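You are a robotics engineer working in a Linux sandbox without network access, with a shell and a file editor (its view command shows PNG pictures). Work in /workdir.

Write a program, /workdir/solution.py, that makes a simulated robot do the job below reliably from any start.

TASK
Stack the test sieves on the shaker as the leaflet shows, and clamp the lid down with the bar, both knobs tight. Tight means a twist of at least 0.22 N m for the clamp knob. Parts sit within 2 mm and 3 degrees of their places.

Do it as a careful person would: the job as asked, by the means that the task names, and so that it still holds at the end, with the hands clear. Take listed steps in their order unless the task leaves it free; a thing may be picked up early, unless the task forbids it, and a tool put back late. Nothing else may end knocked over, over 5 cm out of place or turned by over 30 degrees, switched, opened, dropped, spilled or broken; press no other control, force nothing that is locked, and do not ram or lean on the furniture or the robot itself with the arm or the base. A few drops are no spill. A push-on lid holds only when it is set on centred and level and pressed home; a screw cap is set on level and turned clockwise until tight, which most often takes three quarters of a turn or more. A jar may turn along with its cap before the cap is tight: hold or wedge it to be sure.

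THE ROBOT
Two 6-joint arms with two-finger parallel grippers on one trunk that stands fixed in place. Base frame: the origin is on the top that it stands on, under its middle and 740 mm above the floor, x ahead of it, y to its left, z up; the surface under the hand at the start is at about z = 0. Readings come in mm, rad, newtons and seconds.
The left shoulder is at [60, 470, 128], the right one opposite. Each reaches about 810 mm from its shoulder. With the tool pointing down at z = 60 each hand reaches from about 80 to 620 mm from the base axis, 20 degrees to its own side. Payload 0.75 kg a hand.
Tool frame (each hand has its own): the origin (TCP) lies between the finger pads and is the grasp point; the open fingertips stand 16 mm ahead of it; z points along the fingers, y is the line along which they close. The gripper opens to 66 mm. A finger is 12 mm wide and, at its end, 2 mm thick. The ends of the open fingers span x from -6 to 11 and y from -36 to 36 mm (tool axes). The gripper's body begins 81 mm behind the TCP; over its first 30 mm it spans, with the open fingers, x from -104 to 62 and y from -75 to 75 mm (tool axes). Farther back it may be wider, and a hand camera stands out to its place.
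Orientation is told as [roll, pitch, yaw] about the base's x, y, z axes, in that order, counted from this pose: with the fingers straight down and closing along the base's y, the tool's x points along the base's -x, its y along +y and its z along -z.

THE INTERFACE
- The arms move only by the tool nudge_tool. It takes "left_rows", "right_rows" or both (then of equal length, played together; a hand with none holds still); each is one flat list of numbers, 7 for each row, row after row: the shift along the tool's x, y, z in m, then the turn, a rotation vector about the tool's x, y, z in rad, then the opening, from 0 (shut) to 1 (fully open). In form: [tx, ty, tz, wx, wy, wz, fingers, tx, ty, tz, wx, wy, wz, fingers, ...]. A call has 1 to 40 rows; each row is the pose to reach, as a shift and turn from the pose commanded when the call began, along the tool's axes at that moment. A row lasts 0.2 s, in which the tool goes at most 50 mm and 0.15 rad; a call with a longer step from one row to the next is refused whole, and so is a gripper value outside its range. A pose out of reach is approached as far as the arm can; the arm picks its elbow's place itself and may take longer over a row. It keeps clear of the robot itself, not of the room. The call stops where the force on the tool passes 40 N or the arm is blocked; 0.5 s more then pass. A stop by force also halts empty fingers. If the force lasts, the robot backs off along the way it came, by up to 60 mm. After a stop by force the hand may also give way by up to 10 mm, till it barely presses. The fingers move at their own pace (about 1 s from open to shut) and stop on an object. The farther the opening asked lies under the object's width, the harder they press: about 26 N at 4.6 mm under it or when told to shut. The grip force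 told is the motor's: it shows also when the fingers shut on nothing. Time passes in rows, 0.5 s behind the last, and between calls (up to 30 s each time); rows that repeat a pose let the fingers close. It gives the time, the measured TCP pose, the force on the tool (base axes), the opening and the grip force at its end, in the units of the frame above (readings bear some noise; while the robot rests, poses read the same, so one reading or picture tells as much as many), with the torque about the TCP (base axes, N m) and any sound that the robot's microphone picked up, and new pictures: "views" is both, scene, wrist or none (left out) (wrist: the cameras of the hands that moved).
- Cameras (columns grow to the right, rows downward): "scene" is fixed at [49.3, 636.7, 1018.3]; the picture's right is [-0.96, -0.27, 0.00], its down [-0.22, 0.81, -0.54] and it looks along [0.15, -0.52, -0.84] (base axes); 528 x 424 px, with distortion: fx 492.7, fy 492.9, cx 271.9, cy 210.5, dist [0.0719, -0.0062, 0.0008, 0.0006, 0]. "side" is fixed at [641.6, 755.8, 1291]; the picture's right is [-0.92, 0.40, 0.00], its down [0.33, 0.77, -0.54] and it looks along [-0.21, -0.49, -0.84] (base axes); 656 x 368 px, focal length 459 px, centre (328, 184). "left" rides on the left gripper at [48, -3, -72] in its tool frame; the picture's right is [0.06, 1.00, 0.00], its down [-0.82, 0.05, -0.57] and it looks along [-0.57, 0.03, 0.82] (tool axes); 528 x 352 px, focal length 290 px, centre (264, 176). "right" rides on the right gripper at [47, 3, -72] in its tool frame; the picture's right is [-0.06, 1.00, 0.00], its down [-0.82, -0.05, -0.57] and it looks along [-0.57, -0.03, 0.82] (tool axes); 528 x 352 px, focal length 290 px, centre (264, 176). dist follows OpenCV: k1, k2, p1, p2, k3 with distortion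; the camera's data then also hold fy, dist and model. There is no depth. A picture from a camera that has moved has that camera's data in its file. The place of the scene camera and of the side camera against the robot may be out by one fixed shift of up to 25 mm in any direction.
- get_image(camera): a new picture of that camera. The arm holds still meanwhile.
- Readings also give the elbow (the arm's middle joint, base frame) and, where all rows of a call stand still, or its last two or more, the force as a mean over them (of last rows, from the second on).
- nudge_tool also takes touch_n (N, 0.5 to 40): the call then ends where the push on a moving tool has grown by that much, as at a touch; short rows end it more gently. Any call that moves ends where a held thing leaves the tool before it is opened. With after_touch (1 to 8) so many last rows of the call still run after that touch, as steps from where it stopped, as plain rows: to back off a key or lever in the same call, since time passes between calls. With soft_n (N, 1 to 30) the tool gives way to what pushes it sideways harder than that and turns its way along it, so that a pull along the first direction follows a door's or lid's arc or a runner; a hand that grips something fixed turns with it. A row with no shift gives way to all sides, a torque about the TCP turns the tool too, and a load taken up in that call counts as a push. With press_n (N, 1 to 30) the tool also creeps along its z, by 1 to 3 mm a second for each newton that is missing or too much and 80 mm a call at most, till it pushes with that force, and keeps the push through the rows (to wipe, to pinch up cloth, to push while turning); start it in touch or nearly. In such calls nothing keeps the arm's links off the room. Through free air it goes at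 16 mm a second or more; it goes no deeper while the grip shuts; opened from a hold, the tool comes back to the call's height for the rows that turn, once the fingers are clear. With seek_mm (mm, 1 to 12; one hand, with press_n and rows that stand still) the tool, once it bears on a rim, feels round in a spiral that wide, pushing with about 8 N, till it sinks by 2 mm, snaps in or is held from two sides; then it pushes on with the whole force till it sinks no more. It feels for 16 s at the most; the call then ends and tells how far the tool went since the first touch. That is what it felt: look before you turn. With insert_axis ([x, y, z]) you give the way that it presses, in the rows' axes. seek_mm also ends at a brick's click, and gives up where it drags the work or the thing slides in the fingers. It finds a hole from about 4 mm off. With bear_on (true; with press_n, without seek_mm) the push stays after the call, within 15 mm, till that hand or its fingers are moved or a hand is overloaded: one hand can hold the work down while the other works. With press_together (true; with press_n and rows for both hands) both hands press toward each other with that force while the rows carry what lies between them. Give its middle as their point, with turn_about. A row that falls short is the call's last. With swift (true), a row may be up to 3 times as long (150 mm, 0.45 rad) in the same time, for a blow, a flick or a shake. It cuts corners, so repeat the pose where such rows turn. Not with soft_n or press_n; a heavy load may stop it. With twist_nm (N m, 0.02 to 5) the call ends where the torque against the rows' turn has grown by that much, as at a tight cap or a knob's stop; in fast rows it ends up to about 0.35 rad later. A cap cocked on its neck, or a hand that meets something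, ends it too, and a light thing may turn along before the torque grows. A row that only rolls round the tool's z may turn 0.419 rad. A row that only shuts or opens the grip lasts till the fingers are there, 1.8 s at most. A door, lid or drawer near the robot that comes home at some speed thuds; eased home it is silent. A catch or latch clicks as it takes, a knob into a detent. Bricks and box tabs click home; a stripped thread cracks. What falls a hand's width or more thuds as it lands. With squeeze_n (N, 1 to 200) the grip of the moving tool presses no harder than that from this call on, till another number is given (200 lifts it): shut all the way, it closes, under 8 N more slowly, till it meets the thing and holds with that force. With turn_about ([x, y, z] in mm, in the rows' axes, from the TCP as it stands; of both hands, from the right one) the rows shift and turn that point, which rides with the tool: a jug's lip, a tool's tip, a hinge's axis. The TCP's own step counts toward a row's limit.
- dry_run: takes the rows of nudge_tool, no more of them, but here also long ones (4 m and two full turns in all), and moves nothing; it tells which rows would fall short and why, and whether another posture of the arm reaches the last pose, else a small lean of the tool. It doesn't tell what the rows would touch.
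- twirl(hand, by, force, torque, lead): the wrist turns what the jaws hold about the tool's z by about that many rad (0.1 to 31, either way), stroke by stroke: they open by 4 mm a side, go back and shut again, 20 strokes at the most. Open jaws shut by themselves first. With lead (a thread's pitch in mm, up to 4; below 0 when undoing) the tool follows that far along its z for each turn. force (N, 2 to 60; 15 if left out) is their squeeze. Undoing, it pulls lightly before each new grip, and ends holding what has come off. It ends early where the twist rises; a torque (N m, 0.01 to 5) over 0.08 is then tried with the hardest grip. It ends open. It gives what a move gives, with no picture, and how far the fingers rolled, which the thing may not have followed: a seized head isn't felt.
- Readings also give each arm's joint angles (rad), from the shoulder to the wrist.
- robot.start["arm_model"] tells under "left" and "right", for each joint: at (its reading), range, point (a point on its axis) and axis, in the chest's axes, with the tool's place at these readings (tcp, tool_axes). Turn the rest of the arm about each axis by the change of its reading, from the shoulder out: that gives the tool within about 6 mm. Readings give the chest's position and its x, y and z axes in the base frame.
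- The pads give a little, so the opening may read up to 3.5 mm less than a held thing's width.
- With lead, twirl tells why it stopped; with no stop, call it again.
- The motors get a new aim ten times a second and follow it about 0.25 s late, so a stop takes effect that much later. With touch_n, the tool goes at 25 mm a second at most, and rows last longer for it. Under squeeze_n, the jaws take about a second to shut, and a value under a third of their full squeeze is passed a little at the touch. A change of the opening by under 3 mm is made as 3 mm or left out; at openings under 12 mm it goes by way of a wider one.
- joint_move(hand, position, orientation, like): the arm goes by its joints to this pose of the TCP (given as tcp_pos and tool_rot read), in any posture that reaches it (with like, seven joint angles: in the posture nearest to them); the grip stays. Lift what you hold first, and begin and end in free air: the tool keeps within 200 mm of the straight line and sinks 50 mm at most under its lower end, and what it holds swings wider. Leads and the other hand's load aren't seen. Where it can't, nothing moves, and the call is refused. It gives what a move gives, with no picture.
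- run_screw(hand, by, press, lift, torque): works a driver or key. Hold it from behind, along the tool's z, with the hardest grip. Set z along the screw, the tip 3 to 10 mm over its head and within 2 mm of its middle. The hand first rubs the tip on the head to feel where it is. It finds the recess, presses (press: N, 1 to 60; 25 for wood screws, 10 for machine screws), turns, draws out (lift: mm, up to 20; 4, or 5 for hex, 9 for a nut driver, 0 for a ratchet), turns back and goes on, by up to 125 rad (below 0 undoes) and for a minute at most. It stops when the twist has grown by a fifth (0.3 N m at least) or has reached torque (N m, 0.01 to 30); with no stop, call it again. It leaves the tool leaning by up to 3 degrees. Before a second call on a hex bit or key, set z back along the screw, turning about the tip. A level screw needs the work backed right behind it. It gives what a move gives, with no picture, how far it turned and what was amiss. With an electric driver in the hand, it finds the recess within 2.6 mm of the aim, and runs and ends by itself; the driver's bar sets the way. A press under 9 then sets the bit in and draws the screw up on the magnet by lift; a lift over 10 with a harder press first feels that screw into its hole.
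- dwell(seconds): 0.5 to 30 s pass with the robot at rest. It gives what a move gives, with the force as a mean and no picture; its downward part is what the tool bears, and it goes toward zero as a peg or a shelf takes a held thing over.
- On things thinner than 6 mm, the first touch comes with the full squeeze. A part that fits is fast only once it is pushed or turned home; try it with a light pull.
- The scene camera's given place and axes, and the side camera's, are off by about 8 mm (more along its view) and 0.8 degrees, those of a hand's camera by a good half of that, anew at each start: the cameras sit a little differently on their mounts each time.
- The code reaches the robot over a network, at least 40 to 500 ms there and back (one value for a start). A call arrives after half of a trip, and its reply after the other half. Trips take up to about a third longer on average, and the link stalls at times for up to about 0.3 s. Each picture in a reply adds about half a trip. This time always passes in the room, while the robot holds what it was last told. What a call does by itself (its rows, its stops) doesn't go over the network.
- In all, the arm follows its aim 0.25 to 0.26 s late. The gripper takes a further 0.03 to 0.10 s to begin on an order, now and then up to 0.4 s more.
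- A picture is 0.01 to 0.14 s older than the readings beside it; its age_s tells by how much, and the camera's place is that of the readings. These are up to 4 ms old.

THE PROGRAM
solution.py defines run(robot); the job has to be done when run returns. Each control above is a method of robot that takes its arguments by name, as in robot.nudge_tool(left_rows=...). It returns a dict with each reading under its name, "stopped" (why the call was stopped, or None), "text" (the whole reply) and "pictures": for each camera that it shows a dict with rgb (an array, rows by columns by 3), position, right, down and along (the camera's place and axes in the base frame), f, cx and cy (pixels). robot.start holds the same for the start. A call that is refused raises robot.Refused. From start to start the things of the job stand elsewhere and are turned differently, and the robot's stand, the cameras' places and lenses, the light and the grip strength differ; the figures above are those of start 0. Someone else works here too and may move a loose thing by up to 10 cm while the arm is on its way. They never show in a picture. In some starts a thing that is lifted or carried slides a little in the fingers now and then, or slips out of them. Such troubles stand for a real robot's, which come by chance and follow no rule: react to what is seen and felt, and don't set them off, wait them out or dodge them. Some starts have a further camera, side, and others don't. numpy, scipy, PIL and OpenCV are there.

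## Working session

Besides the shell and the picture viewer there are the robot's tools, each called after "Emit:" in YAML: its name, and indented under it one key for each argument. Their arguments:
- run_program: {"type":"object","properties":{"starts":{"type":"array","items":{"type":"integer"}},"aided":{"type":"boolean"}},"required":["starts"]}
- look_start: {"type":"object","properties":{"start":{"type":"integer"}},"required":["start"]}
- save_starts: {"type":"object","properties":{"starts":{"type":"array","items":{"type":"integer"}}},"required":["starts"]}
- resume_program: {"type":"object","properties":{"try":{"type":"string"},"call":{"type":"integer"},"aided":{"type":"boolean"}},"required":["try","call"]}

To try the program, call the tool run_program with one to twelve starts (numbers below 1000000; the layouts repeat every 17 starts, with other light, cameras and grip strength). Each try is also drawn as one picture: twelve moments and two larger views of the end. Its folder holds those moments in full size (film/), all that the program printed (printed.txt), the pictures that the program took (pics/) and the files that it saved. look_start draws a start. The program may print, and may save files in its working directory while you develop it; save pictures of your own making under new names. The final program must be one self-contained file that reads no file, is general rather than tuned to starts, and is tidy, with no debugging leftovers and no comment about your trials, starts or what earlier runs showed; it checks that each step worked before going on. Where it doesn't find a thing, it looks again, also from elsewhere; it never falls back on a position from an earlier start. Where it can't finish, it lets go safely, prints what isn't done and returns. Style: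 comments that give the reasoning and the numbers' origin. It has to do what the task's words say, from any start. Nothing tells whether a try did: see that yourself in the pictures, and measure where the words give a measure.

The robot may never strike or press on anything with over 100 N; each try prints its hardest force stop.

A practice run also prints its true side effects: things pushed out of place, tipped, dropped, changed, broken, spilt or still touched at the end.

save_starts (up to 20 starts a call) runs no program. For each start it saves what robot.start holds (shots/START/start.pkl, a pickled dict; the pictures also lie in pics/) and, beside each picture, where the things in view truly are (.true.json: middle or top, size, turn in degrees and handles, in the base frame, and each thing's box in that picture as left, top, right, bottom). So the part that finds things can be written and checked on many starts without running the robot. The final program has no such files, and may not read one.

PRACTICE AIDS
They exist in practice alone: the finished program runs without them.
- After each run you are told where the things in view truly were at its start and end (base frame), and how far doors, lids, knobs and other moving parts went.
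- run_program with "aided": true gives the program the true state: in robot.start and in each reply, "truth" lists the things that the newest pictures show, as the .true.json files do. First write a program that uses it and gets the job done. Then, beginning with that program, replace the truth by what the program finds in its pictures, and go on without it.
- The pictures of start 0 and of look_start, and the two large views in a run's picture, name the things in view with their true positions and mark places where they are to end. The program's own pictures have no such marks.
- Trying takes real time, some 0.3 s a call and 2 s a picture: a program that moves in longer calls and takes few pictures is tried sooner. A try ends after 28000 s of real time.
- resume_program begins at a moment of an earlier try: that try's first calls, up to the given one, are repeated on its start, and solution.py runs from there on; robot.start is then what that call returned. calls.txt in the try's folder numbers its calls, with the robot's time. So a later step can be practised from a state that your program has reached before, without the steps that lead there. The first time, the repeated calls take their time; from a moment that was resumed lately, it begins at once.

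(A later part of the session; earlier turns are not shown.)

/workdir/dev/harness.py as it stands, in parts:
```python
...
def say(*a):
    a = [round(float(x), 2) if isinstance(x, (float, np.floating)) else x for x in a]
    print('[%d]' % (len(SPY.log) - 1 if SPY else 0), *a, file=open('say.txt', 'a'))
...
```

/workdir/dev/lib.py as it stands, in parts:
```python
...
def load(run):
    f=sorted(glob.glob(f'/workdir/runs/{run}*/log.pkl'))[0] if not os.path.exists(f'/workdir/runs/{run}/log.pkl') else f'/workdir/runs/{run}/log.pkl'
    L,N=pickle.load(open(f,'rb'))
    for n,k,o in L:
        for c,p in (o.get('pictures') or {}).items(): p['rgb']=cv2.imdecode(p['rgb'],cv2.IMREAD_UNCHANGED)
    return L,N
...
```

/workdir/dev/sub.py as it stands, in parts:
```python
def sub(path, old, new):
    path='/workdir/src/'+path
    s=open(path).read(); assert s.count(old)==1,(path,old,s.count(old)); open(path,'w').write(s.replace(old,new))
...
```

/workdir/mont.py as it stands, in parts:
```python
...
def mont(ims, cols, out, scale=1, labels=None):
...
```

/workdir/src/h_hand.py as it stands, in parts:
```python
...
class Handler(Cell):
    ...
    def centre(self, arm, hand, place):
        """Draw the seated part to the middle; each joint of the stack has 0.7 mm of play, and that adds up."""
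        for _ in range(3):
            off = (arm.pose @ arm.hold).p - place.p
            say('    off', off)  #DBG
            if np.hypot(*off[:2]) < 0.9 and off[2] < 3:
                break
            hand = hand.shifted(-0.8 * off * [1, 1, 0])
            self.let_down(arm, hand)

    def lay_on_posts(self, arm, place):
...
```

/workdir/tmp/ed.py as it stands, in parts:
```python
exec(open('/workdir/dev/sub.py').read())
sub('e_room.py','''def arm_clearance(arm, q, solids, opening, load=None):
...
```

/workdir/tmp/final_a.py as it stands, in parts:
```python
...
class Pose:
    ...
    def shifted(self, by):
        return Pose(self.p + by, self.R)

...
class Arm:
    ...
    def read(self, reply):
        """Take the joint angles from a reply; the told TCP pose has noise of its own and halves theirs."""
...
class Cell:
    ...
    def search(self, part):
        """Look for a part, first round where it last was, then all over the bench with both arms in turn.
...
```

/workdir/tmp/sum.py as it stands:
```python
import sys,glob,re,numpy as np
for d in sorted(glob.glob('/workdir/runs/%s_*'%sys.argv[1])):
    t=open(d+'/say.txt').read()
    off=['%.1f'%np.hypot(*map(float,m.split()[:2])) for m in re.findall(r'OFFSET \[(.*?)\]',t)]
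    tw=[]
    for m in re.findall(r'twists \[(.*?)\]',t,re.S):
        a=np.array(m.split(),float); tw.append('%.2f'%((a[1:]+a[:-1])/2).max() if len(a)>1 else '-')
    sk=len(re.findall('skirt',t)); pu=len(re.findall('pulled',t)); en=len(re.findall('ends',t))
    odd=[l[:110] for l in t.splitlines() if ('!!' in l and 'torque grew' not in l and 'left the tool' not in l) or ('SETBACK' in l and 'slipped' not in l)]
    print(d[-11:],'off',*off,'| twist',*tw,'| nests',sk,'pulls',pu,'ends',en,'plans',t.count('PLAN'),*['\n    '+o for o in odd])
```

```bash
cd /workdir && cat > tmp/cen.py <<'E'
import sys,glob,re,numpy as np
seqs=[]
for d in sorted(sum([glob.glob('/workdir/runs/%s_*'%a) for a in sys.argv[1:]],[])):
    cur=[]
    for l in open(d+'/say.txt'):
        m=re.search(r'PLAN (\w+).* (left|right) tilt (\S+) to \[(.*)\]',l)
        if m: arm=m.group(2)[0]
        m=re.search(r'  over \[(.*?)\]',l)
        if m: over=np.array(m.group(1).split(),float)
        m=re.search(r'  off \[(.*?)\]',l)
        if m: cur.append(np.array(m.group(1).split(),float))
        m=re.search(r'inspect (\w+).*?\[(.*?)\]',l)
        if m and cur:
            seqs.append((arm,m.group(1),over,cur,np.array(m.group(2).split(),float))); cur=[]
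for arm in 'lr':
    S=[s for s in seqs if s[0]==arm]
    print(arm,len(S),'iters',np.bincount([len(s[3]) for s in S]))
    for name,f in (('over',lambda s:s[2][:2]),('first',lambda s:s[3][0]),('last',lambda s:s[3][-1]),('insp',lambda s:s[4][:3]),('insp-last',lambda s:s[4][:3]-s[3][-1])):
        a=np.array([f(s) for s in S]); print('  ',name,a.mean(0).round(2),a.std(0).round(2))
for s in seqs:
    if len(s[3])>1: print(s[0],s[1][:4],' > '.join('%4.1f %4.1f %4.1f'%tuple(o) for o in s[3]),'| %4.1f %4.1f'%tuple(s[4][:2]))
E
python tmp/cen.py 053 054 055 061
```

```text
l 130 iters [ 0 93 26 11]
   over [ 0.02 -0.  ] [0.27 0.26]
   first [ 0.06 -0.26  0.56] [0.56 0.55 0.6 ]
   last [ 0.02 -0.16  0.55] [0.43 0.38 0.58]
   insp [-0.05 -0.06 -0.24] [0.49 0.47 0.48]
   insp-last [-0.08  0.1  -0.79] [0.36 0.34 0.54]
r 62 iters [ 0 38 16  8]
   over [-0.01 -0.03] [0.31 0.37]
   first [0.03 0.01 0.54] [0.55 0.69 0.79]
   last [0.06 0.05 0.56] [0.42 0.41 0.78]
   insp [-0.11  0.02 -0.47] [0.44 0.47 0.5 ]
   insp-last [-0.17 -0.03 -1.03] [0.35 0.33 0.8 ]
r red  0.7  0.9  0.1 >  0.3 -0.7  0.4 |  0.1 -0.6
l gree  0.0 -1.1  2.1 >  0.3 -1.0  0.8 >  0.1  0.1  0.6 |  0.0  0.1
l gree -0.9 -0.2  0.8 > -0.8 -0.3  0.8 | -0.8  0.2
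r purp  0.4 -0.9 -0.2 >  0.2  0.5 -0.1 | -0.2  0.5
r yell -1.0  1.9  0.7 > -0.7  1.5  0.7 > -0.3 -0.3  0.9 | -0.1 -0.3
l blue  0.1 -1.3  0.0 > -0.8  0.9 -0.0 >  0.1  0.3 -0.1 | -0.0  0.3
l gree  0.6 -1.3  2.0 >  0.4  0.3  2.0 |  0.6 -0.1
l oran  1.1 -1.1  0.1 > -0.1  0.3  0.4 | -0.1  0.2
r yell -1.4 -0.8  1.2 > -0.9 -0.2  3.4 > -0.2  0.8  0.1 | -0.0  0.9
l red -0.4 -1.0  0.6 > -0.5 -0.8  0.5 > -0.4 -0.7  0.5 | -0.6 -0.5
l gree  1.1 -1.1  1.1 >  0.3 -0.9  1.1 > -0.8  0.1  1.3 | -0.9  0.5
l purp  0.0 -1.1  1.2 >  0.4 -0.9  1.0 > -0.0 -0.6  1.1 | -0.4 -0.6
r yell  0.7 -0.9 -0.6 >  0.7  0.3  0.1 |  0.5  0.4
l blue -0.9  0.8  0.8 > -0.8  0.6  0.9 > -0.7  0.3  0.9 | -0.9  0.5
r red  0.6  0.9 -0.2 >  0.3  0.1 -0.2 |  0.0  0.3
l gree  0.7 -1.5  0.9 > -0.4  0.1  1.0 | -0.6  0.0
l purp -0.6  0.8  0.3 >  0.2 -0.9  0.7 |  0.1 -1.1
r yell  0.2  1.0 -0.6 >  0.2  0.6 -0.6 | -0.2 -0.5
l blue -0.0 -1.8  0.6 > -0.2  0.2  0.5 |  0.2  0.1
r lid -0.8 -0.5  0.3 >  0.2  0.7  0.2 |  0.1  0.4
l lid -0.8 -0.9 -0.6 >  0.1 -0.0 -0.6 |  0.3  0.6
r pan  0.6  0.7 -0.0 >  0.4  0.8 -0.4 | -0.1  0.3
l purp  0.8 -0.7  0.7 >  0.2 -0.7  0.3 |  0.1 -0.9
r yell  0.9  0.2  0.7 >  0.7  0.3  0.9 |  0.8  0.8
l blue  0.9 -0.2  1.4 >  0.7 -0.5  1.3 |  0.4 -0.4
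l gree  0.4 -0.9  1.5 >  0.4 -1.0  1.4 > -0.5  0.4  1.5 | -0.9  0.3
r lid -0.8 -1.6  1.5 >  0.2  0.5  1.1 | -0.0  0.4
r pan  0.9  0.2  0.6 >  0.6  0.0  0.6 | -0.4 -0.1
r yell  0.3 -1.2 -0.1 >  0.2  1.1 -0.6 > -0.4  0.1 -0.6 | -0.2  0.2
l gree  0.9 -0.2 -0.1 >  0.5  0.1 -0.1 |  0.5  0.1
l purp  1.0  0.3  0.8 >  0.5  0.1  0.2 |  0.6 -0.0
l oran  1.9  0.2  0.3 >  1.1 -0.3  0.1 >  0.8 -0.0  0.3 |  0.7 -0.3
l purp  0.4 -1.0 -0.3 >  0.2 -0.6 -0.7 |  0.2 -0.4
r yell  0.7  1.9  3.4 >  0.2  0.0  3.2 >  0.1 -0.3  3.3 |  0.2 -0.8
l blue  0.3 -1.1  0.0 > -0.3  0.8  0.1 | -0.5  0.7
l gree -1.1 -0.3 -0.6 > -0.3 -0.0  0.6 | -0.4  0.1
r oran -0.1 -1.0  2.0 >  0.7  0.9  2.2 >  0.5  0.4  2.2 |  0.4  0.3
r yell -0.7  0.7  0.4 > -0.7  0.4  0.3 | -1.0  0.6
r red  0.1  1.2  0.3 > -0.3  0.2  0.0 | -0.2  0.4
l pan -0.5 -0.8  0.1 > -0.1 -0.5 -0.5 | -0.0  0.0
l purp -0.3 -0.9  0.2 >  0.0 -0.6  0.3 | -0.2 -0.5
r yell  1.0  0.1 -0.1 >  0.4  0.2 -0.0 |  0.1  0.2
r red -0.3 -1.0 -0.0 >  0.8 -0.1  0.4 |  0.6  0.1
r lid  0.5  0.7  0.3 >  0.1 -0.1  0.2 | -0.2 -0.1
l oran -0.7 -0.8  0.4 > -0.7 -0.6  0.4 > -0.6 -0.2  0.5 | -0.5 -0.3
r red  0.7 -0.8 -0.5 > -0.1  0.4  1.7 | -0.3  0.5
l gree  0.7 -1.2 -0.0 > -0.1 -0.1  0.1 | -0.1  0.1
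l purp  1.0 -0.3  0.8 >  0.8 -0.3  0.7 |  0.8 -0.1
r yell  0.8  0.8  0.2 >  0.7 -0.9  4.3 >  0.5  0.8  0.5 |  0.6  0.9
l blue -1.5  0.4  2.2 > -1.0  0.6  2.0 >  0.6 -0.8  1.9 |  1.1 -0.4
l red -1.4  0.8  1.6 > -0.9  0.2  2.1 | -1.3  0.2
l oran  0.7 -1.1  0.8 >  0.1 -0.5  1.0 | -0.1 -0.5
l purp  0.6 -0.8  0.6 >  0.5 -0.4  0.4 |  0.7 -0.3
l gree -0.8  1.2  0.3 >  0.1  0.2  0.4 | -0.1  0.5
l blue  0.5 -0.8  0.9 >  0.2 -0.1  1.1 |  0.1  0.1
r red -0.8  0.7  0.7 >  0.8 -0.4  0.9 >  0.8 -0.3  0.5 |  0.6 -0.2
l gree -0.2  1.7  1.1 >  0.6  0.1  1.4 |  0.3  0.5
r lid -0.6  0.9  0.5 > -0.6  0.9  0.4 > -0.6  0.5  0.4 | -0.4 -0.0
l purp  0.9 -0.6  1.7 >  0.1 -0.4  1.4 |  0.8 -0.4
l yell  0.8 -0.9  2.2 >  0.7 -1.1  2.2 >  0.5 -0.6  2.2 |  0.6  0.2
l lid  1.0  0.0  1.1 >  0.5  0.4  1.1 | -0.4  0.7
```

```bash
cd /workdir && python - <<'E'
exec(open('/workdir/dev/sub.py').read())
sub('h_hand.py','''        """Draw the seated part to the middle; each joint of the stack has 0.7 mm of play, and that adds up."""
        for _ in range(3):
            off = (arm.pose @ arm.hold).p - place.p
            say('    off', off)  #DBG
            if np.hypot(*off[:2]) < 0.9 and off[2] < 3:
                break
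            hand = hand.shifted(-0.8 * off * [1, 1, 0])
''','''        """Draw the seated part to the middle; each joint of the stack has 0.7 mm of play, and that adds up."""
        # Friction makes the arm move in jerks of half a millimetre or more, so the limit eases with each try.
        for limit in np.linspace(0.4, 0.9, 8):
            off = (arm.pose @ arm.hold).p - place.p
            say('    off', off)  #DBG
            if np.hypot(*off[:2]) < limit and (off[2] < 3 or limit > 0.6):
                break
            hand = hand.shifted(-0.6 * off * [1, 1, 0])
''')
E
./build.py dev
```

```text
dev 2345 lines
```

Emit:
run_program:
  starts: [112,101,118,119,120,121]
  aided: true

```text
start 112: the program ran to its end; ended at 2013 s after 769 calls; force stops 0; side effects: none; picture: runs/063_start112/film.png
truly, at the start (base frame, mm): sieve pan middle [308.0, -83.0, 14.0], turned 84.0 degrees; test sieve middle [164.0, 41.0, 14.0], turned 145.0 degrees; test sieve middle [89.0, -103.0, 14.0], turned 103.0 degrees; test sieve middle [345.0, 356.0, 14.0], turned -179.0 degrees; test sieve middle [228.0, -219.0, 14.0], turned -82.0 degrees; test sieve middle [331.0, 494.0, 14.0], turned 118.0 degrees; test sieve middle [129.0, 304.0, 14.0], turned 11.0 degrees; sieve lid middle [421.0, -308.0, 13.0], turned 158.0 degrees; clamp bar middle [392.0, -167.0, 15.0], turned -4.0 degrees; clamp knob middle [424.0, 273.0, 10.0], turned 135.0 degrees; clamp knob middle [46.0, 293.0, 10.0], turned 91.0 degrees; bar rest middle [465.0, -117.0, 7.0], turned -92.0 degrees; leaflet middle [608.0, 65.0, 133.0], turned -91.0 degrees
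truly, at the end (base frame, mm): sieve pan middle [328.0, 120.0, 56.0], turned -38.0 degrees; test sieve middle [328.0, 120.0, 76.0], turned -67.0 degrees; test sieve middle [328.0, 119.0, 96.0], turned -5.0 degrees; test sieve middle [329.0, 120.0, 116.0], turned 155.0 degrees; test sieve middle [329.0, 120.0, 136.0], turned 7.0 degrees; test sieve middle [329.0, 120.0, 156.0], turned 144.0 degrees; test sieve middle [328.0, 119.0, 176.0], turned 107.0 degrees; sieve lid middle [328.0, 120.0, 195.0], turned -157.0 degrees; clamp bar middle [327.0, 121.0, 214.0], turned 90.0 degrees; clamp knob middle [328.0, 42.0, 230.0], turned -125.0 degrees; clamp knob middle [328.0, 198.0, 230.0], turned 173.0 degrees; sealed pellet jar middle [638.0, -540.0, 63.0], turned -84.0 degrees; sealed pellet jar middle [658.0, -440.0, 63.0], turned -85.0 degrees
the purple sieve slipped out of the fingers; trying again
the purple sieve is not where it was; trying again
The sieves are stacked and the lid is clamped.

start 101: the program ran to its end; ended at 1639 s after 678 calls; force stops 0; side effects: none; picture: runs/063_start101/film.png
truly, at the start (base frame, mm): sieve pan middle [274.0, -148.0, 14.0], turned 155.0 degrees; test sieve middle [314.0, 337.0, 14.0], turned -115.0 degrees; test sieve middle [131.0, 137.0, 14.0], turned 43.0 degrees; test sieve middle [408.0, 485.0, 14.0], turned 5.0 degrees; test sieve middle [494.0, 117.0, 14.0], turned -95.0 degrees; test sieve middle [232.0, 513.0, 14.0], turned -10.0 degrees; test sieve middle [453.0, 249.0, 14.0], turned -114.0 degrees; sieve lid middle [331.0, -296.0, 13.0], turned -46.0 degrees; clamp bar middle [485.0, -211.0, 16.0], turned -96.0 degrees; clamp knob middle [428.0, 395.0, 10.0], turned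 10.0 degrees; clamp knob middle [531.0, 426.0, 10.0], turned -115.0 degrees; sealed pellet jar middle [638.0, -540.0, 63.0], turned -84.0 degrees; sealed pellet jar middle [658.0, -440.0, 63.0], turned -85.0 degrees
truly, at the end (base frame, mm): sieve pan middle [328.0, 119.0, 56.0], turned 73.0 degrees; test sieve middle [328.0, 119.0, 76.0], turned 105.0 degrees; test sieve middle [328.0, 119.0, 96.0], turned -168.0 degrees; test sieve middle [328.0, 119.0, 116.0], turned -175.0 degrees; test sieve middle [328.0, 119.0, 136.0], turned 165.0 degrees; test sieve middle [328.0, 119.0, 156.0], turned -19.0 degrees; test sieve middle [327.0, 119.0, 176.0], turned -54.0 degrees; sieve lid middle [327.0, 120.0, 195.0], turned -24.0 degrees; clamp bar middle [327.0, 120.0, 214.0], turned -90.0 degrees; clamp knob middle [328.0, 42.0, 230.0], turned 61.0 degrees; clamp knob middle [328.0, 198.0, 230.0], turned -15.0 degrees; sealed pellet jar middle [638.0, -540.0, 63.0], turned -84.0 degrees; sealed pellet jar middle [658.0, -440.0, 63.0], turned -85.0 degrees
The sieves are stacked and the lid is clamped.

start 118: the program ran to its end; ended at 1981 s after 745 calls; force stops 0; side effects: none; picture: runs/063_start118/film.png
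truly, at the start (base frame, mm): sieve pan middle [274.0, -148.0, 14.0], turned 155.0 degrees; test sieve middle [314.0, 337.0, 14.0], turned -115.0 degrees; test sieve middle [131.0, 137.0, 14.0], turned 43.0 degrees; test sieve middle [408.0, 485.0, 14.0], turned 5.0 degrees; test sieve middle [494.0, 117.0, 14.0], turned -95.0 degrees; test sieve middle [232.0, 513.0, 14.0], turned -10.0 degrees; test sieve middle [453.0, 249.0, 14.0], turned -114.0 degrees; sieve lid middle [331.0, -296.0, 13.0], turned -46.0 degrees; clamp bar middle [485.0, -211.0, 16.0], turned -96.0 degrees; clamp knob middle [428.0, 395.0, 10.0], turned 10.0 degrees; clamp knob middle [531.0, 426.0, 10.0], turned -115.0 degrees; sealed pellet jar middle [638.0, -540.0, 63.0], turned -84.0 degrees; sealed pellet jar middle [658.0, -440.0, 63.0], turned -85.0 degrees
truly, at the end (base frame, mm): sieve pan middle [328.0, 120.0, 56.0], turned 76.0 degrees; test sieve middle [327.0, 120.0, 76.0], turned 24.0 degrees; test sieve middle [328.0, 120.0, 96.0], turned -166.0 degrees; test sieve middle [329.0, 120.0, 116.0], turned -139.0 degrees; test sieve middle [329.0, 120.0, 136.0], turned 175.0 degrees; test sieve middle [329.0, 120.0, 156.0], turned -14.0 degrees; test sieve middle [328.0, 120.0, 176.0], turned -67.0 degrees; sieve lid middle [329.0, 120.0, 195.0], turned -16.0 degrees; clamp bar middle [327.0, 121.0, 214.0], turned -90.0 degrees; clamp knob middle [328.0, 42.0, 230.0], turned 81.0 degrees; clamp knob middle [328.0, 198.0, 230.0], turned 13.0 degrees; sealed pellet jar middle [638.0, -540.0, 63.0], turned -84.0 degrees; sealed pellet jar middle [658.0, -440.0, 63.0], turned -85.0 degrees
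the bar is not where it was; trying again
The sieves are stacked and the lid is clamped.

start 119: the program ran to its end; ended at 1541 s after 595 calls; force stops 0; side effects: none; picture: runs/063_start119/film.png
truly, at the start (base frame, mm): sieve pan middle [235.0, -206.0, 14.0], turned 29.0 degrees; test sieve middle [119.0, 222.0, 14.0], turned -82.0 degrees; test sieve middle [91.0, -292.0, 14.0], turned -44.0 degrees; test sieve middle [502.0, 436.0, 14.0], turned 64.0 degrees; test sieve middle [120.0, -79.0, 14.0], turned 91.0 degrees; test sieve middle [331.0, 388.0, 14.0], turned 166.0 degrees; test sieve middle [486.0, -55.0, 14.0], turned -175.0 degrees; sieve lid middle [444.0, -384.0, 13.0], turned -140.0 degrees; clamp bar middle [428.0, -215.0, 20.0], turned -105.0 degrees; clamp knob middle [460.0, 38.0, 10.0], turned 22.0 degrees; clamp knob middle [289.0, 201.0, 10.0], turned -38.0 degrees; bar rest middle [428.0, -215.0, 7.0], turned -105.0 degrees
truly, at the end (base frame, mm): sieve pan middle [328.0, 20.0, 56.0], turned -162.0 degrees; test sieve middle [327.0, 19.0, 76.0], turned 108.0 degrees; test sieve middle [327.0, 20.0, 96.0], turned 117.0 degrees; test sieve middle [328.0, 19.0, 116.0], turned -57.0 degrees; test sieve middle [328.0, 19.0, 136.0], turned -61.0 degrees; test sieve middle [328.0, 20.0, 156.0], turned -124.0 degrees; test sieve middle [328.0, 20.0, 176.0], turned 166.0 degrees; sieve lid middle [328.0, 20.0, 195.0], turned 130.0 degrees; clamp bar middle [328.0, 21.0, 214.0], turned 90.0 degrees; clamp knob middle [328.0, -58.0, 230.0], turned 11.0 degrees; clamp knob middle [328.0, 98.0, 230.0], turned 72.0 degrees; bar rest middle [428.0, -215.0, 7.0], turned -105.0 degrees; sealed pellet jar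 middle [658.0, -540.0, 63.0], turned -85.0 degrees
The sieves are stacked and the lid is clamped.

start 120: the program ran to its end; ended at 1611 s after 687 calls; force stops 0; side effects: none; picture: runs/063_start120/film.png
truly, at the start (base frame, mm): sieve pan middle [364.0, -228.0, 14.0], turned 112.0 degrees; test sieve middle [133.0, 39.0, 14.0], turned -24.0 degrees; test sieve middle [188.0, -386.0, 14.0], turned 77.0 degrees; test sieve middle [336.0, 156.0, 14.0], turned -78.0 degrees; test sieve middle [225.0, -200.0, 14.0], turned 28.0 degrees; test sieve middle [137.0, 248.0, 14.0], turned -87.0 degrees; test sieve middle [497.0, 276.0, 14.0], turned 157.0 degrees; sieve lid middle [349.0, -358.0, 13.0], turned 102.0 degrees; clamp bar middle [511.0, -361.0, 6.0], turned -179.0 degrees; clamp knob middle [346.0, 322.0, 10.0], turned -22.0 degrees; clamp knob middle [266.0, 324.0, 10.0], turned 86.0 degrees; bar rest middle [463.0, -280.0, 7.0], turned -90.0 degrees
truly, at the end (base frame, mm): sieve pan middle [328.0, -30.0, 56.0], turned -59.0 degrees; test sieve middle [328.0, -30.0, 76.0], turned -25.0 degrees; test sieve middle [327.0, -30.0, 96.0], turned 27.0 degrees; test sieve middle [327.0, -30.0, 116.0], turned 63.0 degrees; test sieve middle [327.0, -31.0, 136.0], turned -112.0 degrees; test sieve middle [327.0, -30.0, 156.0], turned 42.0 degrees; test sieve middle [328.0, -30.0, 176.0], turned -163.0 degrees; sieve lid middle [328.0, -30.0, 195.0], turned -57.0 degrees; clamp bar middle [328.0, -29.0, 214.0], turned -90.0 degrees; clamp knob middle [328.0, -108.0, 230.0], turned -1.0 degrees; clamp knob middle [328.0, 48.0, 230.0], turned -96.0 degrees; bar rest middle [463.0, -280.0, 7.0], turned -90.0 degrees
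The sieves are stacked and the lid is clamped.

start 121: the program ran to its end; ended at 1603 s after 650 calls; force stops 0; side effects: none; picture: runs/063_start121/film.png
truly, at the start (base frame, mm): sieve pan middle [449.0, 21.0, 14.0], turned 161.0 degrees; test sieve middle [302.0, 279.0, 14.0], turned 101.0 degrees; test sieve middle [180.0, -358.0, 14.0], turned -108.0 degrees; test sieve middle [458.0, 207.0, 14.0], turned 101.0 degrees; test sieve middle [152.0, -218.0, 14.0], turned -154.0 degrees; test sieve middle [195.0, 87.0, 14.0], turned 102.0 degrees; test sieve middle [104.0, 293.0, 14.0], turned -173.0 degrees; sieve lid middle [120.0, -30.0, 13.0], turned -156.0 degrees; clamp bar middle [344.0, -368.0, 6.0], turned -72.0 degrees; clamp knob middle [212.0, 391.0, 10.0], turned 74.0 degrees; clamp knob middle [420.0, 433.0, 10.0], turned -52.0 degrees; bar rest middle [463.0, -230.0, 7.0], turned -90.0 degrees; leaflet middle [645.0, -77.0, 133.0], turned -83.0 degrees
truly, at the end (base frame, mm): sieve pan middle [328.0, 21.0, 56.0], turned -119.0 degrees; test sieve middle [328.0, 21.0, 76.0], turned -79.0 degrees; test sieve middle [328.0, 21.0, 96.0], turned 43.0 degrees; test sieve middle [328.0, 20.0, 116.0], turned 30.0 degrees; test sieve middle [328.0, 20.0, 136.0], turned 16.0 degrees; test sieve middle [327.0, 20.0, 156.0], turned 172.0 degrees; test sieve middle [328.0, 21.0, 176.0], turned -3.0 degrees; sieve lid middle [328.0, 21.0, 195.0], turned 134.0 degrees; clamp bar middle [328.0, 21.0, 214.0], turned 90.0 degrees; clamp knob middle [328.0, -58.0, 230.0], turned 162.0 degrees; clamp knob middle [328.0, 98.0, 230.0], turned 19.0 degrees; bar rest middle [463.0, -230.0, 7.0], turned -90.0 degrees; sealed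 pellet jar middle [658.0, -540.0, 63.0], turned -85.0 degrees
The sieves are stacked and the lid is clamped.
```

```bash
cd /workdir && python tmp/sum.py 063; python tmp/cen.py 063 | head -12; cat > tmp/tr.py <<'E'
import sys,glob,re,pickle,numpy as np
for d in sorted(glob.glob('/workdir/runs/%s_*'%sys.argv[1])):
    L,N=pickle.load(open(d+'/log.pkl','rb'))
    T=[(i,o.get('truth')) for i,(n,k,o) in enumerate(L) if o.get('truth')]
    knob=[t['centre'] for t in T[-1][1] if 'knob' in t['name']]
    ax=None
    for i,tr in T[::-1]:
        k=[t['centre'] for t in tr if 'knob' in t['name'] and t['centre'][2]>220]
        if len(k)==2: ax=np.mean(k,0)[:2]; break
    print(d[-8:],ax)
    ev={}
    for l in open(d+'/say.txt'):
        m=re.match(r'\[(\d+)\]\s+(.*)',l)
        if not m: continue
        i=int(m.group(1)); s=m.group(2)
        if s.startswith('off '): off=s[4:]
        if s.startswith('PLAN'): pl=s.split()
        if s.startswith('inspect') and 'bar' not in s and 'knob' not in s: ev[i]=('l' if 'left' in pl else 'r')+' '+s.split()[1][:4]+' off '+' '.join('%4.1f'%float(x) for x in off.strip('[]').split()[:2])+' insp '+' '.join('%4.1f'%float(x) for x in re.search(r'\[(.*?)\]',s).group(1).split()[:2])
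        if s.startswith('OFFSET'): ev[i]='OFFSET '+' '.join('%4.1f'%float(x) for x in re.search(r'\[(.*?)\]',s).group(1).split()[:2])
    for i,s in ev.items():
        tr=L[i][2].get('truth') or []
        st=sorted([t['centre'] for t in tr if 'sieve' in t['name'] and t['centre'][2]>40],key=lambda c:c[2])
        if st: print('  %-36s'%s,' '.join('%d:%2d%2d'%((c[2]-50)//20,c[0]-ax[0],c[1]-ax[1]) for c in st))
E
python tmp/tr.py 063
```

```text
63_start101 off 0.6 0.5 0.4 | twist 0.46 0.45 0.46 0.44 | nests 10 pulls 2 ends 1 plans 13
63_start112 off 1.4 0.1 0.6 0.8 | twist 0.42 0.42 0.45 0.48 | nests 8 pulls 2 ends 1 plans 17 
    [157] SETBACK the purple sieve is not where it was
63_start118 off 1.4 0.5 0.6 1.4 | twist 0.44 0.42 0.43 0.50 | nests 8 pulls 2 ends 1 plans 15 
    [349] SETBACK the bar is not where it was
63_start119 off 0.2 0.2 0.3 | twist 0.43 0.44 0.49 0.43 | nests 8 pulls 2 ends 1 plans 11
63_start120 off 0.8 0.9 0.4 | twist 0.47 0.45 0.47 0.48 | nests 8 pulls 2 ends 1 plans 12
63_start121 off 0.9 0.6 0.6 | twist 0.43 0.46 0.47 0.46 | nests 8 pulls 2 ends 1 plans 11
l 34 iters [ 0  7 10  9  4  3  0  0  1]
   over [-0.01  0.01] [0.29 0.25]
   first [ 0.15 -0.29  0.41] [0.67 0.53 0.76]
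   last [ 0.07 -0.14  0.44] [0.26 0.26 0.76]
   insp [-0.03 -0.07 -0.27] [0.44 0.32 0.53]
   insp-last [-0.1   0.07 -0.71] [0.43 0.25 0.6 ]
r 14 iters [0 1 5 3 1 2 2]
   over [0.01 0.06] [0.29 0.26]
   first [0.08 0.08 0.6 ] [0.49 0.56 0.54]
   last [0.05 0.07 0.54] [0.3  0.26 0.58]
   insp [-0.17  0.   -0.48] [0.43 0.37 0.52]
   insp-last [-0.23 -0.07 -1.02] [0.26 0.25 0.42]
start101 [328. 120.]
  l pan off  0.2 -0.3 insp  1.0 -0.0   0: 0 1
  l purp off  0.4 -0.5 insp  0.5 -0.3  0: 0-1 1: 0-1
  l yell off -0.0 -0.4 insp  0.1 -0.2  0: 0-1 1: 0-1 2: 0-1
  l blue off  0.3  0.2 insp  0.1  0.0  0: 0-1 1: 0-1 2: 0-1 3: 0-1
  l red off -0.1 -0.3 insp  0.2 -0.4   0: 0-1 1: 0-1 2: 0-1 3: 0-1 4: 0-1
  l gree off  0.3  0.2 insp  0.2  0.2  0: 0-1 1: 0-1 2: 0-1 3: 0-1 4: 0-1 5: 0 0
  l oran off  0.0  0.0 insp  0.2  0.4  0: 0-1 1: 0-1 2: 0-1 3: 0-1 4: 0 0 5: 0 0 6:-1 0
  r lid off  0.0  0.0 insp -0.3 -0.5   0: 0-1 1: 0-1 2: 0-1 3: 0-1 4: 0 0 5: 0 0 6:-1 0
  l lid off -0.4  0.2 insp -0.6  0.1   0: 0-1 1: 0-1 2: 0-1 3: 0-1 4: 0-1 5: 0-1 6:-1-1 7:-1 0
  OFFSET -0.4 -0.3                     0: 0-1 1: 0-1 2: 0-1 3: 0-1 4: 0-1 5: 0-1 6:-1-1 7:-1 0
  OFFSET -0.3 -0.4                     0: 0-1 1: 0-1 2: 0-1 3: 0-1 4: 0-1 5: 0-1 6:-1-1 7:-1 0
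  OFFSET -0.3 -0.3                     0: 0-1 1: 0-1 2: 0-1 3: 0-1 4: 0-1 5: 0-1 6:-1-1 7:-1 0
start112 [328. 120.]
  l pan off  0.2  0.0 insp  0.2  0.3   0: 1 0
  l purp off  0.4  0.1 insp -0.8 -0.1  0: 0 0 1: 0 1
  r yell off  0.5 -0.2 insp  0.7  0.4  0: 0 0 1:-1 0 2: 0 1
  l blue off  0.4 -0.0 insp  0.4  0.2  0: 0 0 1: 0 0 2: 0 0 3: 1 0
  r red off  0.4 -0.0 insp  0.1  0.9   0: 0 0 1: 0 0 2: 0 0 3: 1 0
  l red off  0.1 -0.3 insp -0.3  0.2   0: 0 0 1: 0 0 2: 0 0 3:-1 1 4: 0 1
  l gree off  0.3 -0.1 insp  0.1 -0.3  0: 0 0 1: 0 0 2: 0 0 3: 0 0 4: 0 0 5: 1-1
  l oran off  0.1 -0.4 insp  0.3 -0.6  0: 0 0 1: 0 0 2: 0 0 3: 0 0 4: 0 0 5: 1 0 6: 1-1
  r lid off  0.1 -0.4 insp  0.4  0.4   0: 0 0 1: 0 0 2: 0 0 3: 0 0 4: 0 0 5: 1 0 6: 1-1
  l lid off -0.3  0.4 insp -0.4  0.6   0: 0 0 1: 0 0 2: 0 0 3: 0 0 4: 0 0 5: 0 0 6: 0 1 7: 0 1
  OFFSET -0.7  1.2                     0: 0 0 1: 0 0 2: 0 0 3: 0 0 4: 0 0 5: 0 0 6: 0 1 7: 0 1
  OFFSET  0.0  0.1                     0: 0 0 1: 0 0 2: 0-1 3: 1 0 4: 1 0 5: 1 0 6: 0-1 7: 0 0
  OFFSET  0.5 -0.4                     0: 0 0 1: 0 0 2: 0-1 3: 1 0 4: 1 0 5: 1 0 6: 0-1 7: 0 0
  OFFSET  0.8 -0.3                     0: 0 0 1: 0 0 2: 0-1 3: 1 0 4: 1 0 5: 1 0 6: 0-1 7: 0 0
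start118 [328. 120.]
  l pan off -0.5 -0.9 insp  0.4 -0.8   0: 0 1
  l purp off  0.3  0.0 insp  0.7 -0.1  0: 0 0 1: 0 0
  l yell off  0.1 -0.3 insp  0.1 -0.1  0: 0 0 1:-1 0 2:-1 0
  l blue off  0.2 -0.2 insp  0.1 -0.1  0: 0 0 1:-1 0 2:-1 0 3: 0 0
  l red off -0.4 -0.3 insp -0.5 -0.3   0: 0 0 1:-1 0 2:-1 0 3:-1 0 4:-1 0
  l gree off -0.2 -0.2 insp -0.7 -0.2  0: 0 0 1:-1 0 2:-1 0 3:-1 0 4: 0 0 5: 0 0
  l oran off -0.1 -0.0 insp -0.6 -0.3  0: 0 0 1:-1 0 2:-1 0 3:-1 0 4: 0-1 5:-1 0 6:-1 0
  r lid off -0.1 -0.0 insp -0.3  0.3   0: 0 0 1:-1 0 2:-1 0 3:-1 0 4: 0-1 5:-1 0 6:-1 0
  l lid off -0.2 -0.4 insp -0.7  0.2   0: 0 0 1:-1 0 2:-1 0 3:-1 0 4: 0-1 5:-1 0 6:-1 0 7:-1 1
  OFFSET -1.3  0.5                     0: 0 0 1:-1 0 2:-1 0 3:-1 0 4: 0-1 5:-1 0 6:-1 0 7:-1 1
  OFFSET  0.5  0.1                     0: 0 0 1:-1 0 2: 0 0 3: 1 0 4: 1 0 5: 1 0 6: 0 0 7: 1 0
  OFFSET  0.5  0.2                     0: 0 0 1:-1 0 2: 0 0 3: 1 0 4: 1 0 5: 1 0 6: 0 0 7: 1 0
  OFFSET  1.4  0.3                     0: 0 0 1:-1 0 2: 0 0 3: 1 0 4: 1 0 5: 1 0 6: 0 0 7: 1 0
start119 [328.  20.]
  r pan off -0.1  0.5 insp -0.3  0.3   0: 0 1
  l purp off  0.2  0.2 insp -0.3  0.5  0: 0 0 1: 0 0
  r yell off -0.7 -0.3 insp -1.0 -0.9  0: 0 0 1:-1-1 2:-1 0
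  l blue off  0.3 -0.2 insp -0.8 -0.7  0: 0 0 1:-1-1 2:-1 0 3: 0 0
  r red off  0.2  0.1 insp -0.3 -0.1   0: 0 0 1:-1-1 2:-1 0 3: 0-1 4: 0-1
  l gree off  0.1 -0.2 insp  0.2  0.0  0: 0 0 1:-1-1 2:-1 0 3: 0-1 4: 0-1 5: 1 0
  r oran off  0.3 -0.4 insp  0.3 -0.4  0: 0 0 1:-1-1 2:-1 0 3: 0-1 4: 0-1 5: 0 0 6: 0-1
  r lid off  0.3  0.1 insp  0.1 -0.1   0: 0 0 1:-1-1 2:-1 0 3: 0-1 4: 0-1 5: 0 0 6: 0 0 7: 0 0
  OFFSET -0.2  0.1                     0: 0 0 1:-1-1 2:-1 0 3: 0-1 4: 0-1 5: 0 0 6: 0 0 7: 0 0
  OFFSET -0.2  0.1                     0: 0 0 1:-1-1 2:-1 0 3: 0-1 4: 0-1 5: 0 0 6: 0 0 7: 0 0
  OFFSET  0.3 -0.0                     0: 0 0 1:-1-1 2:-1 0 3: 0-1 4: 0-1 5: 0 0 6: 0 0 7: 0 0
start120 [328. -30.]
  r pan off  0.2  0.2 insp -0.4 -0.1   0: 0 1
  r purp off  0.0 -0.2 insp -0.1 -0.2  0:-1 0 1: 0-1
  r yell off -0.2  0.3 insp -0.5  0.2  0: 0 0 1: 0 0 2: 0 1
  l blue off  0.4 -0.3 insp -0.1 -0.5  0: 0 0 1: 0 0 2:-1-1 3:-1-1
  r red off -0.2  0.3 insp  0.0  0.6   0: 0 0 1: 0 0 2:-1-1 3:-1 0 4: 0 0
  l gree off -0.1 -0.4 insp -0.5 -0.0  0: 0 0 1: 0 0 2:-1 0 3:-1 0 4:-1-1 5:-1 0
  l oran off -0.3 -0.2 insp -0.1  0.0  0: 0 0 1: 0 0 2:-1 0 3:-1 0 4:-1-1 5:-1 0 6:-1 0
  r lid off  0.3  0.3 insp -0.5  0.3   0: 0 0 1: 0 0 2:-1 0 3:-1 0 4:-1-1 5:-1 0 6: 0 0 7: 0 0
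  OFFSET -0.4  0.7                     0: 0 0 1: 0 0 2:-1 0 3:-1 0 4:-1-1 5:-1 0 6: 0 0 7: 0 0
  OFFSET -0.2  0.8                     0: 0 0 1: 0 0 2:-1 0 3:-1 0 4:-1-1 5:-1 0 6: 0 0 7: 0 0
  OFFSET -0.0  0.3                     0: 0 0 1: 0 0 2:-1 0 3:-1 0 4:-1-1 5:-1 0 6: 0 0 7: 0 0
start121 [328.  20.]
  l pan off  0.3  0.1 insp  0.0  0.4   0: 0 1
  l purp off  0.3 -0.3 insp  0.2 -0.2  0: 0 0 1: 0 0
  r yell off  0.4  0.2 insp  0.3 -0.0  0: 0 1 1: 0 1 2: 0 1
  l blue off -0.0 -0.1 insp -0.1  0.1  0: 0 1 1: 0 1 2: 0 1 3: 0 0
  r red off -0.1  0.1 insp -0.6  0.1   0: 0 1 1: 0 1 2: 0 1 3: 0 1 4:-1 1
  l gree off  0.1  0.1 insp  0.5 -0.2  0: 0 1 1: 0 1 2: 0 1 3: 0 0 4: 0 0 5: 0 0
  l oran off -0.0 -0.1 insp -0.0  0.0  0: 0 1 1: 0 1 2: 0 1 3: 0 0 4: 0 0 5:-1 0 6:-1 0
  r lid off -0.1  0.1 insp -0.2 -0.1   0: 0 1 1: 0 1 2: 0 1 3: 0 0 4: 0 0 5:-1 0 6: 0 1 7: 0 1
  OFFSET -0.1  0.9                     0: 0 1 1: 0 1 2: 0 1 3: 0 0 4: 0 0 5:-1 0 6: 0 1 7: 0 1
  OFFSET -0.5  0.3                     0: 0 1 1: 0 1 2: 0 1 3: 0 0 4: 0 0 5:-1 0 6: 0 1 7: 0 1
  OFFSET -0.0  0.6                     0: 0 1 1: 0 1 2: 0 1 3: 0 0 4: 0 0 5:-1 0 6: 0 1 7: 0 1
```

```bash
cd /workdir && d=runs/062_start114; python - <<'E'
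import re
d='/workdir/runs/062_start114'
L=[l.split() for l in open(d+'/calls.txt')]
s=''
for l in L:
    s+= ('I' if 'image' in l[-1] else 'd' if 'dwell' in l[-1] else 'n')
for i in range(250,480,50): print(i+1,s[i:i+50], L[i][1])
E
ls $d/pics/*.png | sed 's/.*\///' | sort -n | tr '\n' ' ' | cut -c900-2400; cat mont.py
```

```text
251 nnnInnnnnnnInnnInnnInnInnnnInnnnInnnInnInnnnInInnn 711.0
301 nInnnnnInnnnnnnInnInnnnInnInInnnnnnnnnnnnnnInnnInn 823.1
351 InnInnInnnInnnnInnnnnnnnnnnnnInnnnnnnnnnnnnnnInnnn 971.0
401 nnnnnnnnnnnnnInnnnnnnnnnnnnnnnnnnnnnnnnInnInnInnnI 1085.1
451 nnnnInnnnnnnnnnnInnInnnInnnInInnnnInnnInnnnnnnnnnn 1200.0
ht.png 253_right.png 257_right.png 261_right.png 264_right.png 268_right.png 272_right.png 277_right.png 281_right.png 286_left.png 288_left.png 292_left.png 299_left.png 307_left.png 311_left.png 316_left.png 319_left.png 324_left.png 329_left.png 334_left.png 337_left.png 342_right.png 344_right.png 349_right.png 356_right.png 364_right.png 367_right.png 373_left.png 376_left.png 378_left.png 394_left.png 398_right.png 401_right.png 405_right.png 408_right.png 412_right.png 417_right.png 432_right.png 448_right.png 467_right.png 494_right.png 497_right.png 500_right.png 504_right.png 510_right.png 522_right.png 525_right.png 529_left.png 534_left.png 536_left.png 541_left.png 545_left.png 641_left.png 644_left.png 648_left.png 654_left.png 659_left.png 668_right.png 671_right.png 675_right.png 680_right.png 857_left.png 
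import sys, numpy as np, pickle
from PIL import Image, ImageDraw
def mont(ims, cols, out, scale=1, labels=None):
    w=max(i.shape[1] for i in ims); h=max(i.shape[0] for i in ims)
    rows=(len(ims)+cols-1)//cols
    M=np.zeros((rows*h,cols*w,3),np.uint8)
    for k,i in enumerate(ims):
        if i.ndim==2: i=np.dstack([i]*3)
        M[(k//cols)*h:(k//cols)*h+i.shape[0],(k%cols)*w:(k%cols)*w+i.shape[1]]=i[...,:3]
    im=Image.fromarray(M)
    if scale!=1: im=im.resize((int(im.width*scale),int(im.height*scale)),Image.LANCZOS)
    if labels:
        d=ImageDraw.Draw(im)
        for k,l in enumerate(labels): d.text(((k%cols)*w*scale+3,(k//cols)*h*scale+3),str(l),fill=(255,255,0))
    im.save(out)
```

```bash
cd /workdir && python - <<'E'
from mont import mont
import numpy as np
from PIL import Image
d='runs/062_start114/pics/'
n=['408_right','412_right','417_right','467_right','494_right','497_right','500_right','504_right','510_right']
mont([np.array(Image.open(d+k+'.png')) for k in n],3,'tmp/m.png',0.8,n)
E
```

```text
(no output)
```

View /workdir/tmp/m.png

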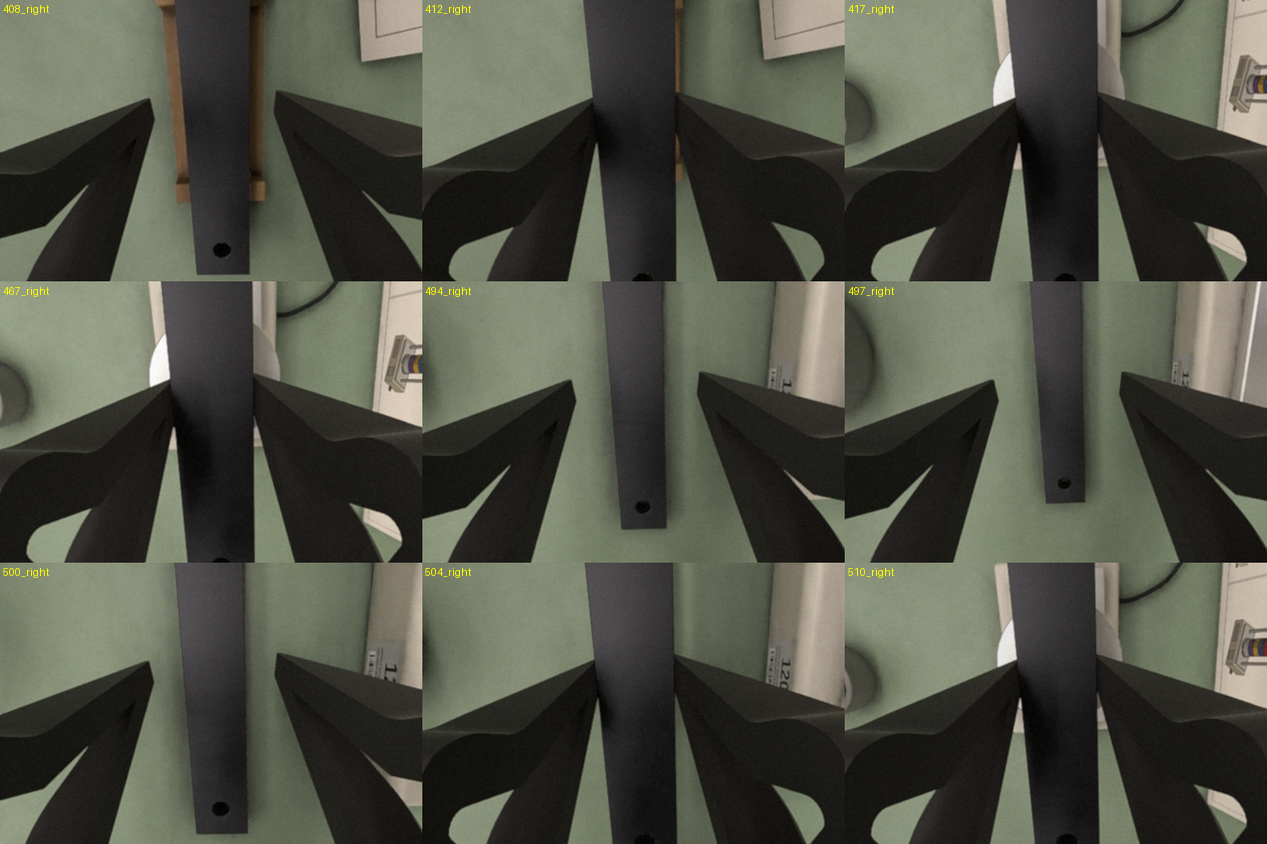

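```bash
cd /workdir && cat > tmp/bar.py <<'E'
import sys,glob,re,numpy as np
AL=(0, 1.5, 3, 4.5, 2, 0, -1.5, -3, -4.5, -6)
for d in sorted(sum([glob.glob('/workdir/runs/%s_*'%a) for a in sys.argv[1:]],[])):
    on=False;out=[]
    for l in open(d+'/say.txt'):
        m=re.search(r'PLAN (\w+).* (left|right) tilt (\S+) to \[(.*)\]',l)
        if m:
            on=m.group(1)=='bar' and float(m.group(4).split()[2])>100; who=m.group(2)[0]+m.group(3); downs=[]; rounds=0
        if not on: continue
        m=re.search(r'pick bar \[.*?\] \[(.*?)\]',l)
        if m: z=float(m.group(1).split()[2])
        if ' over [' in l: downs=[]; rounds+=1
        m=re.search(r' down \[(.*?)\]',l)
        if m: downs.append(np.array(m.group(1).split(),float))
        if ' ends ' in l:
            k=len(downs)-2; out.append('%s z%.0f r%d k%d y=%.1f x=%.1f'%(who,z,rounds,k,AL[k]+downs[k][1]+downs[k+1][1],downs[k][0]+downs[k+1][0]))
        if "SETBACK" in l: out.append(who+' '+l.split('SETBACK')[1].strip()[8:25]); on=False
    print(d[-7:],' | '.join(out))
E
python tmp/bar.py 051 053 054 055 061 063
```

```text
start80 r20 z13 r1 k7 y=-1.1 x=0.9
start81 l0 z1 r1 k0 y=0.5 x=-0.8
start83 r20  no room to take  | r10 z1 r1 k0 y=0.4 x=-0.1
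start84 l0 z1 r1 k0 y=0.2 x=1.2
start85 r20 z14 r1 k0 y=-0.5 x=0.5
start86 r10 z1 r1 k0 y=-0.4 x=0.6
start87 r20 z1 r1 k0 y=0.4 x=0.5
start88 l0 z1 r1 k3 y=3.9 x=-0.3
start89 r0 z4 r1 k0 y=-1.0 x=0.1
start91 l0 z0 r1 k0 y=0.5 x=-0.1
start92 l0 z2 r1 k0 y=1.1 x=-0.6
start93 r0 z9 r1 k0 y=-1.1 x=0.2
start94 l0 slipped out of th | l0 z208 r1 k0 y=1.4 x=-0.6
start95 l0 z-1 r1 k0 y=1.2 x=-0.1
start96 l0 z1 r1 k0 y=-0.6 x=0.1
start97 r20 z13 r1 k0 y=-1.8 x=-1.0
start98 l0 z0 r1 k0 y=-0.2 x=0.2
start99 r20 z-0 r1 k0 y=-0.4 x=-0.2
tart100 r10 z-0 r1 k0 y=0.3 x=0.2
tart101 l0 z2 r1 k0 y=-0.4 x=0.3
tart102 r20 z15 r1 k0 y=-0.0 x=0.4
tart103 r10 z0 r1 k0 y=-0.4 x=-0.7
tart104 r20 z1 r1 k7 y=-2.2 x=0.1
tart105 l0 z1 r1 k0 y=1.1 x=0.3
tart106 r0 z4 r1 k0 y=-0.6 x=-0.0
tart107 l30 doesn't go over t | l10 z-0 r1 k2 y=2.2 x=0.6
tart108 l0 z0 r1 k3 y=4.2 x=-0.3
tart109 l0 z-1 r1 k0 y=0.4 x=0.6
tart110 r0 z10 r1 k0 y=-0.2 x=0.2
tart111 l0 z-1 r1 k4 y=3.1 x=0.3
tart101 l0 z2 r1 k0 y=-0.4 x=-0.3
tart112 l0 z-2 r1 k2 y=4.1 x=-0.9
tart118 l0 z2 r1 k1 y=3.0 x=-0.5
tart119 r20 z14 r1 k0 y=-0.3 x=0.4
tart120 r10 z0 r1 k0 y=0.7 x=0.1
tart121 r20 z1 r1 k5 y=-1.3 x=0.0
```

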